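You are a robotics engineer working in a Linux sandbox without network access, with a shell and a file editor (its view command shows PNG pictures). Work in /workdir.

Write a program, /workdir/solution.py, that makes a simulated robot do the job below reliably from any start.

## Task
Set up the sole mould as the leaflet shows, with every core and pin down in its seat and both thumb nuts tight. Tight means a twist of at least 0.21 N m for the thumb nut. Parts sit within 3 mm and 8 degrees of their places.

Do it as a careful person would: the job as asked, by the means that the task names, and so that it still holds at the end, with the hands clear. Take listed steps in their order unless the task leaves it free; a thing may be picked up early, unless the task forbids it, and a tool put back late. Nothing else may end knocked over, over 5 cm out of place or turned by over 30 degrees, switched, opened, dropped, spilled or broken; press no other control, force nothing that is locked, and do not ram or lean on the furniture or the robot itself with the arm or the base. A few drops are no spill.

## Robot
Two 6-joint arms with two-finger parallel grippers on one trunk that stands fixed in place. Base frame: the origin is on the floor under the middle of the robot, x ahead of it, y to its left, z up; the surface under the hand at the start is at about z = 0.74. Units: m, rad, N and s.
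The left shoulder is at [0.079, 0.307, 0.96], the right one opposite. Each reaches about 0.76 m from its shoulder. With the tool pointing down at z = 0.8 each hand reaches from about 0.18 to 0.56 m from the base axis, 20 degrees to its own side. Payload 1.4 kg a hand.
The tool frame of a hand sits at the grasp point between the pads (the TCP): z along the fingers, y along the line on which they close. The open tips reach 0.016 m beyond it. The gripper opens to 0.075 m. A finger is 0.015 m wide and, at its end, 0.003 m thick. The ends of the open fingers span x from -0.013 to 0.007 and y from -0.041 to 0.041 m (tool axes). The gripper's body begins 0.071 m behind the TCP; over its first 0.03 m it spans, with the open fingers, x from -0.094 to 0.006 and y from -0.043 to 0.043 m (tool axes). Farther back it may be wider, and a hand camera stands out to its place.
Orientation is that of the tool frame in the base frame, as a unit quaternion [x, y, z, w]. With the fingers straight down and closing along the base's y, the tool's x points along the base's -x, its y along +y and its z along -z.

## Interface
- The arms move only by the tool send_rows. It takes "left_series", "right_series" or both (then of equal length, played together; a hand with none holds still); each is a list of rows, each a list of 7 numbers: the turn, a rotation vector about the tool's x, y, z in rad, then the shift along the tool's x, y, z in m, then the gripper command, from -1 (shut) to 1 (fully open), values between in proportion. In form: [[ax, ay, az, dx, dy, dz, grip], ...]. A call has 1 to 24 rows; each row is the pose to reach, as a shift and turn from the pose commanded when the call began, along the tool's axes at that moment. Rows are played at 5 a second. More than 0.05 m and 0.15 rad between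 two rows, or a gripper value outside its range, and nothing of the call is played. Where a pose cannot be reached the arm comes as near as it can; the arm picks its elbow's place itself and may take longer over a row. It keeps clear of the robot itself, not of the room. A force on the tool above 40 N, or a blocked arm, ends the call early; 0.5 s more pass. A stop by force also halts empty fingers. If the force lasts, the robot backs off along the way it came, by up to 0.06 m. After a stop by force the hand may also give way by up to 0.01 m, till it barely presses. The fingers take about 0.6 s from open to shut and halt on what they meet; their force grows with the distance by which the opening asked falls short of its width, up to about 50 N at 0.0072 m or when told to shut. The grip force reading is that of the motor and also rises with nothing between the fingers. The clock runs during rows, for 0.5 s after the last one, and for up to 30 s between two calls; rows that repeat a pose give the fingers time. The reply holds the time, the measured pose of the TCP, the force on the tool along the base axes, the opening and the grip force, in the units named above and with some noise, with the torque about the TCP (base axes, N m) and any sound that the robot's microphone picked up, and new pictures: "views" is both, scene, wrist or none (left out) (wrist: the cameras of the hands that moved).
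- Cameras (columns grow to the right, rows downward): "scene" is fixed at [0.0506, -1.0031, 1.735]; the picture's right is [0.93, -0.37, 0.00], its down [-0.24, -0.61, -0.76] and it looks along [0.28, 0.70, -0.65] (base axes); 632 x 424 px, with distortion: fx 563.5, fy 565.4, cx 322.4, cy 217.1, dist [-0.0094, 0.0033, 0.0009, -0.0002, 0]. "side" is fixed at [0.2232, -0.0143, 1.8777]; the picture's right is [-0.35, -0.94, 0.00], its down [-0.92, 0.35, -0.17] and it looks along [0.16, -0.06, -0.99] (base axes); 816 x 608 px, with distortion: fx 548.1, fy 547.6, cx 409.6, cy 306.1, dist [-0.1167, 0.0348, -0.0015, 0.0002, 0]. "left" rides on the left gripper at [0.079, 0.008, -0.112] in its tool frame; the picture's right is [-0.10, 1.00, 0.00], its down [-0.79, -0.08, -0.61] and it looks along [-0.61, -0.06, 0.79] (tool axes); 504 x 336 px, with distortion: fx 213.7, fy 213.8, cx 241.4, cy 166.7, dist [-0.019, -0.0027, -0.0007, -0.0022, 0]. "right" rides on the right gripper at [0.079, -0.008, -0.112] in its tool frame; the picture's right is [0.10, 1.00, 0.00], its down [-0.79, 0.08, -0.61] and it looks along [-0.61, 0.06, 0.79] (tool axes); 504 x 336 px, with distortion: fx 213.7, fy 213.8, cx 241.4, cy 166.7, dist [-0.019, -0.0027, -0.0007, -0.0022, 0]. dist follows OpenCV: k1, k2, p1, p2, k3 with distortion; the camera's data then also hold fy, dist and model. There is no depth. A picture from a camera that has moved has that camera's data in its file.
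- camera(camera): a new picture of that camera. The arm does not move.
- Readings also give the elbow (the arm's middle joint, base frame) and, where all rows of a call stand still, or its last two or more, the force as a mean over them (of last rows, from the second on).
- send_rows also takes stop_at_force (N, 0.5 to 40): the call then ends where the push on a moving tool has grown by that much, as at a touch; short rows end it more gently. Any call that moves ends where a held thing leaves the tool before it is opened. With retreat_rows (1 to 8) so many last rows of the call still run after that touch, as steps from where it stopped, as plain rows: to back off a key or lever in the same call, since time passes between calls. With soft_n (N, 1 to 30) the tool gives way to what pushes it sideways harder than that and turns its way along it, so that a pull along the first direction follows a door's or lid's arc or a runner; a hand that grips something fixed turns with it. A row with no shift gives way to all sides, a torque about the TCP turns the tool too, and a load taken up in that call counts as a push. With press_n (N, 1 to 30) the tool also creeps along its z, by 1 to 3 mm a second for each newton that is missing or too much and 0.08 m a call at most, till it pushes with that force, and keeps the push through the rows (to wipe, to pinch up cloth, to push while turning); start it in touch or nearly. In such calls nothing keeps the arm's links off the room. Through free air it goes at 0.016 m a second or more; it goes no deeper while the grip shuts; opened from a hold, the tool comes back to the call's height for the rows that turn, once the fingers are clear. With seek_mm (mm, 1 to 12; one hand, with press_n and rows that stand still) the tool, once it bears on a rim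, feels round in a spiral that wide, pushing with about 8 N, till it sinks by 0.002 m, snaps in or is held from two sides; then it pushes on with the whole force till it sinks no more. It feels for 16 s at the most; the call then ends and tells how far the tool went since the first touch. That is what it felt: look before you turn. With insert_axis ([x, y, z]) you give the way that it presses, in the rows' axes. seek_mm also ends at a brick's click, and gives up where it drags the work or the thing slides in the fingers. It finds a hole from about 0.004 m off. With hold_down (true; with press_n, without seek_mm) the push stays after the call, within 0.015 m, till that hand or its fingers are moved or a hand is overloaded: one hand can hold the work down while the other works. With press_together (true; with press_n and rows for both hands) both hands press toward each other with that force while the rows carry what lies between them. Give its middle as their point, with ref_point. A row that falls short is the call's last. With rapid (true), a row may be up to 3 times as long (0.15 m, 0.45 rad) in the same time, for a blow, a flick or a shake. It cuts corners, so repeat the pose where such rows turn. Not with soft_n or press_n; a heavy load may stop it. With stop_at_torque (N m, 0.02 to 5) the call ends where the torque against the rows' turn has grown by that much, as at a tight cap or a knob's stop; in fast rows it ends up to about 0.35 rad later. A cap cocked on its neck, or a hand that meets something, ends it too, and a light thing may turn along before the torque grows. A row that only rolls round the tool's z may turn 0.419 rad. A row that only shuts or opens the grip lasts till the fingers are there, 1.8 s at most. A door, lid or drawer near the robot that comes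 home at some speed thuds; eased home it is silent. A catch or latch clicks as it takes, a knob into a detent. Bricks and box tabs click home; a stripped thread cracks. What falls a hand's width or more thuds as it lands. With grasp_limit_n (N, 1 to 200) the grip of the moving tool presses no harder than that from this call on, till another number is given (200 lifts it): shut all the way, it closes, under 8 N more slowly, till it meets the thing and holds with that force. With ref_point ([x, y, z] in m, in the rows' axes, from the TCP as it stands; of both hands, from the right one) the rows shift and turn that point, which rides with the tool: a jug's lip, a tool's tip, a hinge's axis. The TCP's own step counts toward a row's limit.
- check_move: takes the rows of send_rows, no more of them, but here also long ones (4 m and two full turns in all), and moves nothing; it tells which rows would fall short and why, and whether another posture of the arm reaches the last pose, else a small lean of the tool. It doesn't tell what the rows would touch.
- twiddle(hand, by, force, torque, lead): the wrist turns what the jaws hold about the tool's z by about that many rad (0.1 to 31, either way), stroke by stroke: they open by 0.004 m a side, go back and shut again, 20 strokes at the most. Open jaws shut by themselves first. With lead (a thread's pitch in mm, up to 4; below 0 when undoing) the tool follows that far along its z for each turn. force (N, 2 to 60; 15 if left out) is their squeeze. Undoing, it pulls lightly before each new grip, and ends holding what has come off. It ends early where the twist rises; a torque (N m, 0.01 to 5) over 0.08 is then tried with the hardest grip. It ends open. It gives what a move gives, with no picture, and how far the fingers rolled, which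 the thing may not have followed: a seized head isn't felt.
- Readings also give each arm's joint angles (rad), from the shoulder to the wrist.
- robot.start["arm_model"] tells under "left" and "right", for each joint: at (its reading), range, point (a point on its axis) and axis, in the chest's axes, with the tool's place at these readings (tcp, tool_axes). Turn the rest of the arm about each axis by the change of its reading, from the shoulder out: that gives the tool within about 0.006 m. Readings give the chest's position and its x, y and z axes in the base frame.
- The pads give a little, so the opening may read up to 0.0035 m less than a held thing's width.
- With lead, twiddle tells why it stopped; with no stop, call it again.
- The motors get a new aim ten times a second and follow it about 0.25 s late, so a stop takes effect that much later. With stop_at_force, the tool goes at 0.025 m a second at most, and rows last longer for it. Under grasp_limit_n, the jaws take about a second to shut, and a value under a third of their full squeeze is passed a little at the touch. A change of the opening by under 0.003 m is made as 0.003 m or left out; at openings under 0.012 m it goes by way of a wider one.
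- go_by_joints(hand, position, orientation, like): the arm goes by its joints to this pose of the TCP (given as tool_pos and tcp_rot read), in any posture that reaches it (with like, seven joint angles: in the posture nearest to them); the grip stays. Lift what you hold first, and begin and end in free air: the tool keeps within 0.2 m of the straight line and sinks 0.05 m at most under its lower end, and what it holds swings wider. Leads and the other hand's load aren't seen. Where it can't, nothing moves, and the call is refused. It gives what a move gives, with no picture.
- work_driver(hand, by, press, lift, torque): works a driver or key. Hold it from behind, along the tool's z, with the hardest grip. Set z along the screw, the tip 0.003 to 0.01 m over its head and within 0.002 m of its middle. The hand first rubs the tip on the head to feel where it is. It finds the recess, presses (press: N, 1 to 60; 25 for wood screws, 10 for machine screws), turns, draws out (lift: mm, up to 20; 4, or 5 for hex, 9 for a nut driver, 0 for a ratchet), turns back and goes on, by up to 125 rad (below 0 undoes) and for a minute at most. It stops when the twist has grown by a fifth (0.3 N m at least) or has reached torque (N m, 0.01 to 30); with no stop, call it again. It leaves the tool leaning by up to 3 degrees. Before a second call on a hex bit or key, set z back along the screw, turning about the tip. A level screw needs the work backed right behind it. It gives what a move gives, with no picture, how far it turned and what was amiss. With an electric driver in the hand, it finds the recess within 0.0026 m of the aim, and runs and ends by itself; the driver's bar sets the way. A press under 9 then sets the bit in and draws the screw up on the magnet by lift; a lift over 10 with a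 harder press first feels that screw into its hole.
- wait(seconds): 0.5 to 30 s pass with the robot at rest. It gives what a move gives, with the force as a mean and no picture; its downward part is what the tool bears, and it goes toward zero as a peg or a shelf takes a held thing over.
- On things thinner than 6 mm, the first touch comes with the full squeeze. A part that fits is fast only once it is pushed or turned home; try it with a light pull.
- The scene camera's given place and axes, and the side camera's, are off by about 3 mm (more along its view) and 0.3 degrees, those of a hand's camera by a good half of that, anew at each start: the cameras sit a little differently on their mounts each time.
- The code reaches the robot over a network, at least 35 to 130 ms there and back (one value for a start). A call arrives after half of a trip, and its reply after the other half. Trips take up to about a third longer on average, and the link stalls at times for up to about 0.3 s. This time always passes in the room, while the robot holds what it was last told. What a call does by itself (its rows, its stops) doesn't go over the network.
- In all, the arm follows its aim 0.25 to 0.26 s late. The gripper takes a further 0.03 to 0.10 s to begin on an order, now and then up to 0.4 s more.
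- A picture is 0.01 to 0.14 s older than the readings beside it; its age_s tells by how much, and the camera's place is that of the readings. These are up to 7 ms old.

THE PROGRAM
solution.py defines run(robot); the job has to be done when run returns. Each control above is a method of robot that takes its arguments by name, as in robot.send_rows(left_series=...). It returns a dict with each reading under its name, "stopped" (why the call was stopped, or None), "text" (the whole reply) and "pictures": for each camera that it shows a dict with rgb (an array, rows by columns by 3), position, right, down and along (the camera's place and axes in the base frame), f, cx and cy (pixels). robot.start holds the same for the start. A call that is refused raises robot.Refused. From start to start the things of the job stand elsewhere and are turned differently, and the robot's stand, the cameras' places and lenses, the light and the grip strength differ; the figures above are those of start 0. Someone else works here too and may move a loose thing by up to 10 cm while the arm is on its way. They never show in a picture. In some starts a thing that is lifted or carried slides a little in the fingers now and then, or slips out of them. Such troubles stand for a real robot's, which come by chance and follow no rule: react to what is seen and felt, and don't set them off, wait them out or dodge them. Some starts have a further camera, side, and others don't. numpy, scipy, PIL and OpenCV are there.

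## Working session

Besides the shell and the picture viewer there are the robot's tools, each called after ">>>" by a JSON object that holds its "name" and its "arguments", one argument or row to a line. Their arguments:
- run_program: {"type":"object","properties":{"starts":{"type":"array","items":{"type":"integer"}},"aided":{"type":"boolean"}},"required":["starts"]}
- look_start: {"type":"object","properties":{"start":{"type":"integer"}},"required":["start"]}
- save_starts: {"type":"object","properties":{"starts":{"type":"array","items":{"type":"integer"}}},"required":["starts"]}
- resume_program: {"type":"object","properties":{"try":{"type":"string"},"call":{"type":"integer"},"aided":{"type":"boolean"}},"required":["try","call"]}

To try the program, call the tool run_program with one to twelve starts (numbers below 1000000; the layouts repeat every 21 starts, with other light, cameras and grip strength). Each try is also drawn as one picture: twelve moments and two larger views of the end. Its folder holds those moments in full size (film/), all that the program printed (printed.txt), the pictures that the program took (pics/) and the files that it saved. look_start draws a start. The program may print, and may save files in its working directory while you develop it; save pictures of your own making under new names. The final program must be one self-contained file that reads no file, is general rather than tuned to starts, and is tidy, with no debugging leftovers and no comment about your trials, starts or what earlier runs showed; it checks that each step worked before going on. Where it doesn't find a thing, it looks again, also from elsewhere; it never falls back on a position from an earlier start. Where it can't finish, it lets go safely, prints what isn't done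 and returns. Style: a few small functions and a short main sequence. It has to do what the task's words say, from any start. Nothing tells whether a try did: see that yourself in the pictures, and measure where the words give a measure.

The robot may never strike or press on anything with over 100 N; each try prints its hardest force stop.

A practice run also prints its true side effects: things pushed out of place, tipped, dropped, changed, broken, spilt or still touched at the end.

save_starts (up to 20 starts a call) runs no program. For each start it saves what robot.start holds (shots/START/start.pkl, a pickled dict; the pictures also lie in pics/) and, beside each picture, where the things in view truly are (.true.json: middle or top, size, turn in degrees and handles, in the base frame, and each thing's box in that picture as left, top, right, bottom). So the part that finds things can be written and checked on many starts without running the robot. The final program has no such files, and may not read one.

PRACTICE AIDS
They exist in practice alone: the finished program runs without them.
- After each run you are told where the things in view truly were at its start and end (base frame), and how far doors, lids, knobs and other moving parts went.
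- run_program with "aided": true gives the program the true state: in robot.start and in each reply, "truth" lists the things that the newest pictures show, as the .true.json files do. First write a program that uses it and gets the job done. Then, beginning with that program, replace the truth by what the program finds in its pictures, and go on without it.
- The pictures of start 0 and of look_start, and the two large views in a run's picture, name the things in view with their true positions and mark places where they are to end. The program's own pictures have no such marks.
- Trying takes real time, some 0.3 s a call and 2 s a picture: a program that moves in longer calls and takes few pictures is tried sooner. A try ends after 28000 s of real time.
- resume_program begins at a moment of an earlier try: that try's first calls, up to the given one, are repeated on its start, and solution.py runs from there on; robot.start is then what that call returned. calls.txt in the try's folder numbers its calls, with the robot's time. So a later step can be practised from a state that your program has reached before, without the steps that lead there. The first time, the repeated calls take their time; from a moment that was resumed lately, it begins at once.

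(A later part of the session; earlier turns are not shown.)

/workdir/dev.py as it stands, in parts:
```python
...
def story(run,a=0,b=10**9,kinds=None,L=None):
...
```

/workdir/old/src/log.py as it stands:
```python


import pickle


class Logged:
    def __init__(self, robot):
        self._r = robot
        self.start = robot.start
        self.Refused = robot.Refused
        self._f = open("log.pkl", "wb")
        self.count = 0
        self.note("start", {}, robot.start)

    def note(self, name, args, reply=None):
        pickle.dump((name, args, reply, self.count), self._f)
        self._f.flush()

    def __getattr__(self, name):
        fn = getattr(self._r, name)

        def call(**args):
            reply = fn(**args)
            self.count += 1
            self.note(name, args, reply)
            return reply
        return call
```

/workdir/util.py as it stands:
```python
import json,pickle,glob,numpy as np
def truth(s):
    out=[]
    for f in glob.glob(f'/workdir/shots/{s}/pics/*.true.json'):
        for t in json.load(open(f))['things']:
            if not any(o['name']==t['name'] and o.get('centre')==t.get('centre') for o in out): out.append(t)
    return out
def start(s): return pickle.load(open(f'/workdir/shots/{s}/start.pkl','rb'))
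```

>>> {"name": "run_program", "arguments": {
  "starts": [4,6,12],
  "aided": true
}}

```text
start 4: the program ran to its end; ended at 713 s after 578 calls; force stops 0; side effects: none; picture: runs/009_start4/film.png
truly, at the start (base frame, m): heel core middle [0.493, 0.278, 0.75], turned -101.0 degrees; left toe core middle [0.571, 0.377, 0.749], turned -99.0 degrees; size stamp middle [0.471, -0.449, 0.761], turned -69.0 degrees; strap pin middle [0.512, -0.433, 0.761], turned -69.0 degrees; strap pin middle [0.527, -0.471, 0.761], turned -69.0 degrees; left mould ring middle [0.506, 0.169, 0.749], turned -98.0 degrees; heel core middle [0.387, 0.287, 0.75], turned -49.0 degrees; right toe core middle [0.575, 0.292, 0.749], turned -114.0 degrees; size stamp middle [0.485, -0.486, 0.761], turned -69.0 degrees; strap pin middle [0.55, -0.419, 0.761], turned -69.0 degrees; strap pin middle [0.564, -0.456, 0.761], turned -69.0 degrees; right mould ring middle [0.658, -0.293, 0.749], turned -85.0 degrees; sprue bush middle [0.596, -0.423, 0.76], turned -69.0 degrees; thumb nut middle [0.669, 0.255, 0.747], turned -81.0 degrees; thumb nut middle [0.67, 0.333, 0.747], turned -71.0 degrees; pin rack middle [0.536, -0.446, 0.75], turned -69.0 degrees
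truly, at the end (base frame, m): heel core middle [0.493, 0.278, 0.75], turned -101.0 degrees; left toe core middle [0.571, 0.377, 0.749], turned -99.0 degrees; size stamp middle [0.576, 0.02, 0.78], turned -64.0 degrees; strap pin middle [0.587, 0.039, 0.773], turned -67.0 degrees; strap pin middle [0.643, 0.017, 0.772], turned -26.0 degrees; left mould ring middle [0.577, 0.019, 0.781], turned -90.0 degrees; heel core middle [0.387, 0.287, 0.75], turned -49.0 degrees; right toe core middle [0.575, 0.292, 0.749], turned -114.0 degrees; size stamp middle [0.561, -0.119, 0.773], turned -88.0 degrees; strap pin middle [0.609, -0.1, 0.775], turned -111.0 degrees; strap pin middle [0.587, -0.139, 0.773], turned -44.0 degrees; right mould ring middle [0.577, -0.119, 0.781], turned -90.0 degrees; sprue bush middle [0.555, -0.05, 0.772], turned -42.0 degrees; thumb nut middle [0.472, -0.11, 0.797], turned -136.0 degrees; thumb nut middle [0.477, 0.019, 0.799], turned -100.0 degrees; pin rack middle [0.539, -0.445, 0.75], turned -68.0 degrees

start 6: the program ran to its end; ended at 839 s after 619 calls; force stops 0; side effects: none; picture: runs/009_start6/film.png
truly, at the start (base frame, m): heel core middle [0.41, 0.268, 0.75], turned -99.0 degrees; left toe core middle [0.574, 0.384, 0.749], turned -88.0 degrees; size stamp middle [0.496, -0.457, 0.761], turned -63.0 degrees; strap pin middle [0.535, -0.436, 0.761], turned -63.0 degrees; strap pin middle [0.553, -0.472, 0.761], turned -63.0 degrees; left mould ring middle [0.526, 0.177, 0.749], turned -90.0 degrees; heel core middle [0.459, 0.367, 0.75], turned -43.0 degrees; right toe core middle [0.575, 0.305, 0.749], turned -109.0 degrees; size stamp middle [0.514, -0.492, 0.761], turned -63.0 degrees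; strap pin middle [0.571, -0.418, 0.761], turned -63.0 degrees; strap pin middle [0.589, -0.454, 0.761], turned -63.0 degrees; right mould ring middle [0.46, -0.266, 0.749], turned -112.0 degrees; sprue bush middle [0.617, -0.417, 0.76], turned -63.0 degrees; thumb nut middle [0.692, 0.298, 0.747], turned -83.0 degrees; thumb nut middle [0.663, 0.397, 0.747], turned -81.0 degrees; pin rack middle [0.56, -0.446, 0.75], turned -63.0 degrees
truly, at the end (base frame, m): heel core middle [0.41, 0.268, 0.75], turned -99.0 degrees; left toe core middle [0.574, 0.384, 0.749], turned -88.0 degrees; size stamp middle [0.561, 0.019, 0.773], turned -89.0 degrees; strap pin middle [0.534, -0.436, 0.761], turned -62.0 degrees; strap pin middle [0.552, -0.472, 0.761], turned -62.0 degrees; left mould ring middle [0.571, 0.038, 0.792], turned -95.0 degrees; heel core middle [0.459, 0.367, 0.75], turned -43.0 degrees; right toe core middle [0.575, 0.305, 0.749], turned -109.0 degrees; size stamp middle [0.561, -0.119, 0.773], turned -88.0 degrees; strap pin middle [0.608, -0.103, 0.775], turned 90.0 degrees; strap pin middle [0.64, -0.119, 0.772], turned 103.0 degrees; right mould ring middle [0.577, -0.119, 0.781], turned -90.0 degrees; sprue bush middle [0.555, -0.05, 0.772], turned -13.0 degrees; thumb nut middle [0.427, -0.065, 0.747], turned -151.0 degrees; thumb nut middle [0.379, -0.098, 0.747], turned -73.0 degrees; pin rack middle [0.559, -0.445, 0.75], turned -62.0 degrees

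start 12: the program ran to its end; ended at 1005 s after 702 calls; force stops 1, the hardest at 40 N; side effects: none; picture: runs/009_start12/film.png
truly, at the start (base frame, m): heel core middle [0.39, 0.225, 0.75], turned -136.0 degrees; left toe core middle [0.58, 0.396, 0.749], turned -53.0 degrees; size stamp middle [0.472, -0.393, 0.761], turned -120.0 degrees; strap pin middle [0.51, -0.416, 0.761], turned -120.0 degrees; strap pin middle [0.49, -0.45, 0.761], turned -120.0 degrees; left mould ring middle [0.567, 0.16, 0.749], turned -84.0 degrees; heel core middle [0.415, 0.384, 0.75], turned -96.0 degrees; right toe core middle [0.553, 0.28, 0.749], turned -82.0 degrees; size stamp middle [0.452, -0.428, 0.761], turned -120.0 degrees; strap pin middle [0.545, -0.436, 0.761], turned -120.0 degrees; strap pin middle [0.525, -0.47, 0.761], turned -120.0 degrees; right mould ring middle [0.592, -0.242, 0.749], turned -99.0 degrees; sprue bush middle [0.571, -0.474, 0.76], turned -120.0 degrees; thumb nut middle [0.684, 0.258, 0.747], turned -91.0 degrees; thumb nut middle [0.654, 0.32, 0.747], turned -52.0 degrees; pin rack middle [0.516, -0.442, 0.75], turned -120.0 degrees
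truly, at the end (base frame, m): heel core middle [0.39, 0.225, 0.75], turned -136.0 degrees; left toe core middle [0.58, 0.396, 0.749], turned -53.0 degrees; size stamp middle [0.472, -0.394, 0.761], turned -120.0 degrees; strap pin middle [0.587, 0.039, 0.773], turned -91.0 degrees; strap pin middle [0.587, -0.001, 0.773], turned -97.0 degrees; left mould ring middle [0.576, 0.019, 0.781], turned -90.0 degrees; heel core middle [0.415, 0.384, 0.75], turned -96.0 degrees; right toe core middle [0.553, 0.28, 0.749], turned -82.0 degrees; size stamp middle [0.561, -0.119, 0.773], turned -91.0 degrees; strap pin middle [0.587, -0.099, 0.773], turned -69.0 degrees; strap pin middle [0.652, -0.12, 0.772], turned -9.0 degrees; right mould ring middle [0.577, -0.119, 0.781], turned -90.0 degrees; sprue bush middle [0.555, -0.05, 0.772], turned -74.0 degrees; thumb nut middle [0.383, -0.008, 0.747], turned -19.0 degrees; thumb nut middle [0.308, 0.265, 0.754], turned 109.0 degrees; pin rack middle [0.515, -0.443, 0.75], turned -121.0 degrees
```

View /workdir/runs/009_start4/film.png

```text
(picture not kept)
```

```bash
cd /workdir; cat > /tmp/a.py <<'E'
from dev import *
for r in ('009_start4','009_start6'):
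    print(r);story(r,0,9999,'plan trouble lowered')
E
python3 - < /tmp/a.py | uniq | cut -c1-150
```

```text
009_start4
27 trouble thing=left heel core text=no grip reaches it
27 trouble thing=right heel core text=no grip reaches it
27 trouble thing=left toe core text=no grip reaches it
27 trouble thing=right toe core text=no grip reaches it
31 plan left size stamp right lean 37 head 165 cost 2.6 True
33 trouble thing=left size stamp text=it is not where it was
33 plan left size stamp right lean 28 head 120 cost 1.7 True
52 lowered thing=left size stamp error=[-0.8 -0.0 -17.3 -3.6 -4.7 -12.9]
59 lowered thing=left size stamp error=[0.5 0.1 -12.2 -3.3 -8.2 -16.4]
70 lowered thing=left size stamp error=[1.0 0.4 -12.8 0.4 -18.6 7.6]
75 plan right size stamp right lean 16 head 90 cost 0.8 True
100 lowered thing=right size stamp error=[0.1 -0.0 -11.5 -2.4 -7.5 -30.0]
109 lowered thing=right size stamp error=[-0.0 0.3 -9.6 1.5 -10.8 -27.9]
117 plan left strap pin of the left sole right lean 34 head 30 cost 2.2 True
123 trouble thing=left strap pin of the left sole text=it is not where it was
127 plan left strap pin of the left sole right lean 37 head 90 cost 2.2 True
146 lowered thing=left strap pin of the left sole error=[-0.8 -0.6 -17.8 -7.3 -2.5 9.3]
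157 lowered thing=left strap pin of the left sole error=[1.0 0.6 -15.8 -0.4 -8.0 6.4]
170 lowered thing=left strap pin of the left sole error=[-0.8 -0.6 -17.7 -5.1 2.7 2.6]
174 plan right strap pin of the left sole right lean 31 head 45 cost 1.8 True
205 lowered thing=right strap pin of the left sole error=[0.2 -0.6 -14.6 -4.5 -7.3 -9.5]
212 lowered thing=right strap pin of the left sole error=[0.7 0.3 -12.5 0.6 -15.1 1.5]
219 lowered thing=right strap pin of the left sole error=[-0.6 -0.0 -15.8 -7.0 -4.5 18.0]
224 plan left strap pin of the right sole right lean -20 head 315 cost 1.0 True
268 lowered thing=left strap pin of the right sole error=[0.3 -0.7 0.3 -38.5 -17.2 14.1]
276 plan right strap pin of the right sole right lean -20 head 315 cost 0.9 True
318 lowered thing=right strap pin of the right sole error=[5.3 0.3 -10.5 -41.0 -39.6 -17.4]
326 plan sprue bush right lean 22 head 60 cost 1.2 True
347 lowered thing=sprue bush error=[-0.7 0.2 -14.3 3.4 -7.8 16.6]
356 lowered thing=sprue bush error=[0.5 0.4 -13.2 5.0 -10.0 -5.5]
361 lowered thing=sprue bush error=[-0.3 -0.1 -14.4 1.0 -5.5 -0.7]
366 plan left ring left lean 22 head 94 cost 1.2 True
421 lowered thing=left ring error=[1.9 -1.8 -21.7 20.1 -14.2 0.9]
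429 plan right ring right lean 25 head 86 cost 1.5 True
458 lowered thing=right ring error=[0.6 1.2 -22.2 -11.8 -22.1 -1.1]
465 lowered thing=right ring error=[1.5 0.7 -21.6 1.6 -23.5 -1.1]
473 plan left thumb nut left lean 31 head 165 cost 1.9 True
509 lowered thing=left thumb nut error=[-0.9 0.6 -4.1 -5.2 14.4 -29.3]
518 lowered thing=left thumb nut error=[-0.8 0.8 -4.0 -9.0 4.1 -36.2]
527 lowered thing=left thumb nut error=[0.2 0.7 -3.4 -9.2 3.1 11.1]
531 plan right thumb nut left lean 31 head 105 cost 1.9 True
550 lowered thing=right thumb nut error=[0.1 -0.3 -0.9 -3.6 -9.7 -4.6]
561 lowered thing=right thumb nut error=[-0.2 -0.9 -2.3 3.9 4.8 4.7]
570 lowered thing=right thumb nut error=[0.2 -0.7 0.8 -9.1 -8.6 3.6]
009_start6
30 trouble thing=left heel core text=no grip reaches it
34 trouble thing=right heel core text=no grip reaches it
34 trouble thing=left toe core text=no grip reaches it
34 trouble thing=right toe core text=no grip reaches it
38 plan left size stamp right lean 31 head 105 cost 1.8 True
65 lowered thing=left size stamp error=[0.1 0.6 -10.4 4.2 -17.5 -15.5]
73 plan right size stamp right lean 16 head 90 cost 1.0 True
98 lowered thing=right size stamp error=[0.4 0.1 -11.9 2.2 -16.6 -53.2]
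109 lowered thing=right size stamp error=[0.8 0.1 -12.2 -1.3 -12.6 15.5]
116 lowered thing=right size stamp error=[-0.1 -0.2 -14.1 -1.3 -10.6 12.8]
121 plan left strap pin of the left sole right lean 37 head 30 cost 2.4 True
125 trouble thing=left strap pin of the left sole text=it is not where it was
130 plan left strap pin of the left sole right lean 37 head 30 cost 2.4 True
132 trouble thing=left strap pin of the left sole text=it is not where it was
136 plan left strap pin of the left sole right lean 37 head 225 cost 2.4 True
140 trouble thing=left strap pin of the left sole text=it is not where it was
140 plan left strap pin of the left sole right lean 37 head 30 cost 2.4 True
145 trouble thing=left strap pin of the left sole text=it is not where it was
150 plan right strap pin of the left sole right lean 34 head 45 cost 2.0 True
156 trouble thing=right strap pin of the left sole text=it is not where it was
179 plan right strap pin of the left sole right lean 34 head 45 cost 2.0 True
185 trouble thing=right strap pin of the left sole text=it is not where it was
208 plan right strap pin of the left sole right lean 34 head 45 cost 2.0 True
214 trouble thing=right strap pin of the left sole text=it is not where it was
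237 plan right strap pin of the left sole right lean 34 head 45 cost 2.0 True
243 trouble thing=right strap pin of the left sole text=it is not where it was
266 plan left strap pin of the right sole right lean 25 head 45 cost 1.4 True
293 lowered thing=left strap pin of the right sole error=[0.2 0.2 -12.0 -3.3 -11.9 17.1]
300 lowered thing=left strap pin of the right sole error=[0.2 -0.0 -13.9 -4.1 -12.8 19.6]
307 lowered thing=left strap pin of the right sole error=[0.9 0.3 -12.9 -1.4 -17.0 18.5]
311 plan right strap pin of the right sole right lean 22 head 45 cost 1.3 True
330 lowered thing=right strap pin of the right sole error=[-0.2 -0.2 -16.0 -5.1 -9.7 19.7]
341 lowered thing=right strap pin of the right sole error=[0.5 0.1 -14.0 -2.8 -10.5 15.3]
358 lowered thing=right strap pin of the right sole error=[0.4 0.2 -12.2 0.6 -17.2 10.8]
363 plan sprue bush right lean 25 head 45 cost 1.5 True
386 lowered thing=sprue bush error=[0.6 0.2 -11.9 3.4 -13.3 -25.3]
403 lowered thing=sprue bush error=[0.5 0.1 -11.3 3.5 -10.2 -29.4]
411 plan left ring left lean 25 head 94 cost 1.4 True
416 trouble thing=left ring text=it is not where it was
416 plan left ring left lean 25 head 94 cost 1.5 True
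437 lowered thing=left ring error=[1.3 -0.1 -22.7 12.6 -21.3 7.1]
444 lowered thing=left ring error=[1.6 -0.4 -23.3 6.0 -20.1 -7.3]
455 lowered thing=left ring error=[2.2 -1.5 -22.5 -4.8 -17.4 -3.6]
460 plan right ring right lean 16 head 86 cost 0.8 True
482 lowered thing=right ring error=[-0.4 0.1 -25.6 -9.8 -16.3 -5.4]
493 lowered thing=right ring error=[0.9 0.4 -21.8 -8.4 -19.0 3.7]
501 plan left thumb nut left lean 40 head 75 cost 2.5 True
537 lowered thing=left thumb nut error=[0.7 -0.7 0.0 6.3 -13.7 -6.4]
546 lowered thing=left thumb nut error=[-0.1 -1.0 -0.1 -14.4 -9.1 26.3]
555 lowered thing=left thumb nut error=[1.0 -0.6 -0.1 -3.8 -12.0 6.9]
559 plan right thumb nut left lean 34 head 105 cost 2.2 True
561 trouble thing=right thumb nut text=it is not where it was
567 plan right thumb nut left lean 34 head 30 cost 2.2 True
569 trouble thing=right thumb nut text=it is not where it was
572 plan right thumb nut left lean 37 head 30 cost 2.5 True
574 trouble thing=right thumb nut text=it is not where it was
574 plan right thumb nut left lean 34 head 105 cost 2.1 True
597 lowered thing=right thumb nut error=[0.5 -0.0 -0.7 0.1 -11.8 -5.4]
602 lowered thing=right thumb nut error=[0.1 -0.2 -0.8 -10.0 -7.1 2.8]
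611 lowered thing=right thumb nut error=[1.0 -0.9 0.8 -3.8 -15.3 -10.5]
```

```bash
cd /workdir; ls; cat build.sh; cat src/kin.py src/log.py src/shapes.py
```

```text
build.sh
dev.py
ed.py
exp
kin0.py
old
pics
runs
shots
solution.py
src
start0
util.py
v
#!/bin/bash
cd /workdir
cat src/kin.py src/log.py src/shapes.py src/vision.py src/world.py src/arm.py src/plan.py src/job.py $1 > solution.py
python3 -c "import ast;ast.parse(open('solution.py').read())" && wc -l solution.py
"""Sets up the sole mould: cores, stamps, pins, bush, rings and thumb nuts, in the leaflet's order.

Parts are found by matching their outlines in the pictures. The same matches teach a Kalman filter how far each
hand lies from where it is read. The soft joints are driven with their friction and their load allowed for.
"""
from dataclasses import dataclass, replace
from itertools import product

import cv2
import numpy as np
from scipy import fft
from scipy.spatial.transform import Rotation

UP = np.array([0.0, 0.0, 1.0])
DEG = np.pi / 180
TABLE = 0.74


class Trouble(Exception):
    """A step did not work."""


# ---------------------------------------------------------------- poses and kinematics

def rot(v):
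    return cv2.Rodrigues(np.asarray(v, float))[0]


def rotvec(R):
    return Rotation.from_matrix(R).as_rotvec()


def pose(p=(0, 0, 0), R=np.eye(3)):
    T = np.eye(4)
    T[:3, :3], T[:3, 3] = R, p
    return T


def flat(x=0.0, y=0.0, z=0.0, yaw=0.0):
    return pose([x, y, z], rot(UP * yaw))


def yaw_of(T):
    return np.arctan2(T[1, 0], T[0, 0])


def inv(T):
    return pose(-T[:3, :3].T @ T[:3, 3], T[:3, :3].T)


def apply(T, points):
    return np.asarray(points, float) @ T[:3, :3].T + T[:3, 3]


def twist(x, centre):
    """The motion of a shift x[:3] and a turn x[3:] about a centre."""
    R = rot(x[3:])
    return pose(centre + x[:3] - R @ centre, R)


def difference(A, B):
    """The shift and turn, in the base frame, from pose B to pose A."""
    return np.r_[A[:3, 3] - B[:3, 3], rotvec(A[:3, :3] @ B[:3, :3].T)]


def lever(offset):
    """Refers a small shift and turn to a point that lies this far off."""
    M = np.eye(6)
    M[:3, 3:] = np.cross(np.eye(3), offset).T
    return M


def tool_turn(heading, lean):
    """Tool axes with level jaws: the fingers lean from straight down toward the heading."""
    return rot([0, 0, heading]) @ rot([0, np.pi - lean, 0])


SIDE = {"left": 1, "right": -1}
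UPPER, FORE, FORE_BEND = 0.264, np.hypot(0.245, 0.06), np.arctan2(0.06, 0.245)
LINKS = np.array([[0.06, 0.3, 0.96], [0.02, 0, 0], [0, 0, UPPER], [0.245, 0, 0.06], [0.074, 0, 0], [0, 0, 0]])
AXES = np.eye(3)[[2, 1, 1, 1, 2, 0]]
FLANGE = pose([0.1663, 0, -0.044], rot([0, np.pi / 2, 0]))
Q_MIN = np.array([-2.0, -1.5, -1.29, -1.535, -1.535, -2.059])
Q_MAX = np.array([2.0, 2.05, 1.48, 1.535, 1.535, 2.059])


def joints_from_reading(hand, angles):
    a, s = angles, SIDE[hand]
    return np.array([-s * a[0], a[1], a[3] - np.pi / 2, a[4], s * (a[5] - np.pi / 2), -s * a[6]])


def joint_frames(hand, q):
    T, frames = np.eye(4), []
    for link, axis, angle in zip(LINKS * [1, SIDE[hand], 1], AXES, q):
        T = T @ pose(link, rot(axis * angle))
        frames.append(T)
    return np.array(frames)


def forward(hand, q):
    return joint_frames(hand, q)[-1] @ FLANGE


def inverse(hand, T):
    """Joint angles for a tool pose; the elbow comes out straight where the pose is too far off."""
    W = T @ inv(FLANGE)
    p = W[:3, 3] - LINKS[0] * [1, SIDE[hand], 1]
    yaw = np.arctan2(p[1], p[0])
    R = rot([0, 0, -yaw]) @ W[:3, :3]
    pitch = np.arctan2(-R[2, 0], R[0, 0])
    r = np.hypot(p[0], p[1]) - LINKS[1, 0] - LINKS[4, 0] * np.cos(pitch)
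    z = p[2] + LINKS[4, 0] * np.sin(pitch)
    bend = np.arccos(np.clip((r * r + z * z - UPPER ** 2 - FORE ** 2) / (2 * UPPER * FORE), -1, 1))
    shoulder = np.arctan2(r, z) - np.arctan2(FORE * np.sin(bend), UPPER + FORE * np.cos(bend))
    elbow = bend - np.pi / 2 + FORE_BEND
    swing = np.arcsin(np.clip(R[1, 0], -1, 1))
    return np.array([yaw, shoulder, elbow, pitch - shoulder - elbow, swing, np.arctan2(-R[1, 2], R[1, 1])])


def leeway(q):
    """How far the joints are from the nearest end of their range."""
    return min(np.min(q - Q_MIN), np.min(Q_MAX - q))


def jacobian(hand, q, point):
    """Columns: how each joint shifts a point that rides with the tool, and turns the tool."""
    frames = joint_frames(hand, q)
    axes = np.einsum("kij,kj->ki", frames[:, :3, :3], AXES)
    return np.vstack([np.cross(axes, point - frames[:, :3, 3]).T, axes.T])


def read_joints(hand, reply):
    """The joint angles, refined by the finer readings of the tool and the elbow."""
    q = joints_from_reading(hand, reply[hand + "_joint angles"])
    T, elbow = forward(hand, q), joint_frames(hand, q)[2, :3, 3]
    read = pose(reply[hand + "_tool_pos"], Rotation.from_quat(reply[hand + "_tcp_rot"]).as_matrix())
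    A = np.vstack([np.eye(6), jacobian(hand, q, T[:3, 3]), jacobian(hand, q, elbow)[:3] * [1, 1, 0, 0, 0, 0]])
    b = np.r_[np.zeros(6), difference(read, T), reply[hand + "_elbow"] - elbow]
    weight = np.repeat([1, 1, 5, 1, 5], 3)
    return q + np.linalg.lstsq(A * weight[:, None], b * weight, rcond=None)[0]


import pickle
import time as _time
_LOG = []


class Logged:
    def __init__(self, robot):
        self._r = robot
        self.start = robot.start
        self.Refused = robot.Refused
        self._f = open("log.pkl", "wb")
        self.count = 0
        self.note("start", {}, robot.start)

    def note(self, name, args, reply=None):
        pickle.dump((name, args, reply, self.count), self._f)
        self._f.flush()

    def __getattr__(self, name):
        fn = getattr(self._r, name)

        def call(**args):
            reply = fn(**args)
            self.count += 1
            self.note(name, args, reply)
            return reply
        return call


def logged(robot):
    _LOG.append(Logged(robot))
    return _LOG[-1]


def note(name, **args):
    if _LOG:
        _LOG[-1].note(name, args)


# ---------------------------------------------------------------- the parts

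def curve(mm):
    """A smooth closed outline along control points in millimetres."""
    p = np.reshape(mm, (-1, 2)) / 1000
    t = np.arange(4)[:, None, None] / 4
    weights = [(1 - t) ** 3, 3 * t ** 3 - 6 * t ** 2 + 4, -3 * t ** 3 + 3 * t ** 2 + 3 * t + 1, t ** 3]
    return sum(w / 6 * np.roll(p, 1 - k, 0) for k, w in enumerate(weights)).swapaxes(0, 1).reshape(-1, 2)


def circle(radius, x=0.0, y=0.0):
    """A round outline, from millimetres."""
    a = np.linspace(0, 2 * np.pi, 16 if radius < 8 else 32, endpoint=False)
    return (np.c_[np.cos(a), np.sin(a)] * radius + [x, y]) / 1000


def box(width, length, corner, x=0.0, y=0.0):
    """A box outline with round corners, from millimetres."""
    a = np.linspace(0, np.pi / 2, 5) + np.arange(4)[:, None] * np.pi / 2
    signs = np.array([[[1, 1]], [[-1, 1]], [[-1, -1]], [[1, -1]]])
    arcs = np.dstack([np.cos(a), np.sin(a)]) * corner + signs * [width / 2 - corner, length / 2 - corner]
    sides = [np.linspace(p, q, int(np.hypot(*(q - p)) / 4) + 3)[1:-1] for p, q in zip(arcs[:, -1], np.roll(arcs[:, 0], -1, 0))]
    return (np.vstack([np.vstack(pair) for pair in zip(arcs, sides)]) + [x, y]) / 1000


def mirrored(outline):
    return (outline * [-1, 1])[::-1]


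def lifted(outline, z):
    return np.c_[outline, np.full(len(outline), z)]


@dataclass
class Layer:
    """A slab of a part. Its ink is a mix of colours that is higher inside the outlines than outside.
    Without walls only the rim of its top face is looked for."""
    outlines: list
    bottom: float
    top: float
    ink: tuple
    walls: bool = True

    def __post_init__(self):
        rows = []
        for line in self.outlines:
            along = lifted(np.roll(line, -1, 0) - np.roll(line, 1, 0), 0) / 2
            out = np.cross(along, UP) / np.linalg.norm(along, axis=1)[:, None]
            up, rise = UP + 0 * out, (self.top - self.bottom) / 7
            lines = [(self.top, along, out, up, -up)]
            if self.walls:
                faces = out + np.roll(out, 1, 0), out + np.roll(out, -1, 0)
                lines = [(self.top, along, out + up, up, out), (self.bottom, along, out - up, -up, out)]
                lines += [(self.bottom + rise * (k + 0.5), up * rise, out, *faces) for k in range(7)]
            rows += [np.hstack([lifted(line, z), step, away, self.ink + 0 * out, a, b]) for z, step, away, a, b in lines]
        self.samples = np.vstack(rows)

    def contour(self, eye):
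        """Edges as seen from a point: rows of place, step along the edge, outward direction and ink."""
        s = self.samples
        ray = eye - s[:, :3]
        return s[((ray * s[:, 12:15]).sum(1) > 0) != ((ray * s[:, 15:]).sum(1) > 0), :12]

    def mirrored(self):
        return Layer([mirrored(line) for line in self.outlines], self.bottom, self.top, self.ink, self.walls)


@dataclass
class Kind:
    """A sort of part, in its own frame: the origin is under its middle and y points to the toe."""
    layers: list
    grips: tuple = ()       # x, y, heading of the hand, width between the jaws
    tips: float = 0.0       # height of the fingertips on it
    depth: float = 0.0      # how far it goes down after it has met its seat
    mass: float = 0.0
    round: bool = False
    lead: tuple = (0, 0, 0)  # the point that meets the seat first
    twin: bool = False      # its mirror image looks much like it
    match: float = 0.75     # the share of its outline that has to show where it is found anew

    def mirrored(self):
        grips = tuple((-x, y, np.pi - heading, width) for x, y, heading, width in self.grips)
        return replace(self, layers=[layer.mirrored() for layer in self.layers], grips=grips)


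def across(x, y, heading, width):
    """The two grips at a place, from millimetres and degrees."""
    return tuple((x / 1000, y / 1000, (heading + half) * DEG, width / 1000) for half in (0, 180))


def all_round(width):
    return sum((across(0, 0, heading, width) for heading in range(0, 180, 15)), ())


def both_sides(*outlines):
    return [*outlines, *map(mirrored, outlines)]


UNSEEN, DARK, WARM, COOL = (0, 0, 0), (-0.33, -0.33, -0.33), (0.7, 0, -0.7), (-0.7, 0, 0.7)
GREY, SILVER, BLACK = (0.9, -1.2, 0.3), (1.0, -0.3, 0), (0.2, -1.0, 0.3)
SOLE_X, STUD_Y, PLATE_TOP, RING_TOP, STUD_TOP = 68.9, -102.2, 0.035, 0.014, 0.0245
SOLE = curve([-0.2, -82.4, 9.6, -80.9, 18.5, -76.4, 25.4, -69.3, 29.9, -60.6, 31.1, -50.9, 30.9, -41.2, 30.7, -31.7,
              29.9, -22.2, 31.1, -12.7, 31.8, -3.2, 32, 6.3, 32.6, 15.8, 36.5, 24.6, 38.8, 33.9, 38.5, 43.6, 39, 53.1,
              38, 62.7, 33.8, 71.5, 27.5, 78.8, 19.6, 84.4, 10.8, 88.5, 1.5, 91, -8.1, 91.9, -17.9, 91.9, -27.2, 88.4,
              -33.7, 80.9, -37.3, 71.6, -38.5, 62, -38.8, 52.4, -38.4, 42.8, -38.7, 33.3, -36.1, 24, -32.4, 15.1,
              -31.9, 5.6, -31.9, -4, -30.4, -13.5, -25.9, -22.5, -29.2, -31.9, -31.2, -41.3, -31, -50.9, -30, -60.5,
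              -25.4, -69.3, -18.5, -76.3, -10, -80.7])
RING_RIM = curve([0, -120.3, 11, -116.7, 17.6, -107.3, 16.9, -95.8, 23.7, -87.4, 32.6, -81, 38.6, -71.9, 42.9, -61.9,
                  43.8, -51, 43.9, -40.3, 43.2, -29.7, 43.1, -19.1, 44.4, -8.5, 44.9, 2.1, 45, 12.7, 49.4, 22.6,
                  51.6, 33.2, 51.4, 44.1, 51.9, 54.9, 50.8, 65.7, 46.5, 75.7, 41.4, 85.2, 45.4, 95.7, 47.3, 107.7,
                  38, 116.4, 25.9, 116.5, 18.5, 107.2, 8.5, 103.3, -2.2, 105.3, -12.9, 105.3, -23.9, 104.6, -33.7, 100,
                  -41.6, 92.9, -47, 83.7, -50.2, 73.6, -51.5, 63.1, -51.7, 52.5, -51.3, 41.9, -51.5, 31.3, -48.5, 21.2,
                  -44.9, 11.1, -44.6, 0.2, -44.8, -10.5, -40.1, -20.6, -42.2, -31.4, -44.2, -41.9, -43.7, -52.6,
                  -42.6, -63.1, -38.3, -72.5, -32.5, -81.1, -23.7, -87.4, -16.9, -95.7, -17.5, -107.5, -11, -116.7])
HEEL_RIM = curve([0, -20.1, 8.1, -18.4, 15.1, -13.8, 19.5, -6.6, 20.5, 1.5, 20.3, 8, 20.4, 15, 19.8, 18.3, 16, 18.6,
                  8, 18.5, 0, 18.6, -8, 18.5, -16, 18.6, -19.8, 18.3, -20.4, 15, -20.3, 8, -20.5, 1.5, -19.5, -6.6,
                  -15.1, -13.8, -8.1, -18.4])
TOE_RIM = curve([0, -27.2, 11, -27.1, 20, -27.2, 24.8, -26.8, 27, -21.2, 27.4, -12, 27.6, -2, 27.2, 7, 22, 15.4,
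                 13.7, 21.1, 4.1, 25.9, -6, 27.3, -15.2, 27.8, -22.1, 24.1, -26.5, 15.2, -27.1, 5, -27, -5, -27, -14,
                 -26.5, -20.9, -24.8, -26.9, -19, -27.2, -10, -27.1])

PLATE = Kind([
    Layer([box(280.4, 256.5, 9)], 0, PLATE_TOP, GREY, False),
    Layer(both_sides(SOLE + [SOLE_X / 1000, 0], box(20.8, 5, 0.3, 18.4, -24.1)), 0.0353, 0.0353, DARK, False),
    Layer(both_sides(circle(3.72, SOLE_X - 20, 7.8), circle(3.72, SOLE_X + 20, 7.8), circle(6.85, SOLE_X, -18.2))
          + [circle(7.11, 0, -24.1)], PLATE_TOP, PLATE_TOP, DARK, False),
    Layer(both_sides(circle(4, SOLE_X, STUD_Y), circle(4.5, SOLE_X + 32.2, 101.7)), PLATE_TOP, PLATE_TOP + STUD_TOP, UNSEEN)],
    match=0.6)
RACK = Kind([Layer([box(74.2, 170.2, 4)], 0, 0.02, WARM, False)], match=0.6)
HEEL = Kind([Layer([HEEL_RIM], 0.003, 0.021, WARM)], across(0, 6, 90, 41) + across(0, 0, 0, 38), 0.01, 0.01, 0.1)
TOE = Kind([Layer([TOE_RIM], 0.003, 0.019, WARM)], across(0, -4, 90, 55) + across(-8, 0, 0, 54), 0.009, 0.01, 0.12, twin=True)
STAMP = Kind([Layer([circle(8.2)], 0.014, 0.029, WARM), Layer([circle(6.8)], 0.001, 0.014, WARM)],
             all_round(17), 0.017, 0.014, 0.04, True)
PIN = Kind([Layer([circle(5.7)], 0.014, 0.03, COOL), Layer([circle(4)], 0.001, 0.014, DARK)],
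           all_round(12), 0.017, 0.014, 0.02, True)
BUSH = Kind([Layer([circle(13)], 0.014, 0.028, COOL, False), Layer([circle(3.5)], 0.028, 0.028, DARK, False),
             Layer([circle(7)], 0.001, 0.014, UNSEEN)], all_round(26), 0.017, 0.014, 0.06, True)
RING = Kind([Layer([RING_RIM, SOLE[::-1], circle(4.6, 0, STUD_Y)[::-1], circle(5.2, 32.2, 101.7)[::-1]],
                   0, RING_TOP, SILVER, False)],
            across(37.3, -14, 86, 13), 0.002, STUD_TOP, 0.25, False, (0, STUD_Y / 1000, 0))
NUT = Kind([Layer([circle(14.7)], 0.0045, 0.015, BLACK), Layer([circle(4)], 0.015, 0.015, DARK, False)],
           all_round(29.5), 0.004, 0.002, 0.03, True)
```

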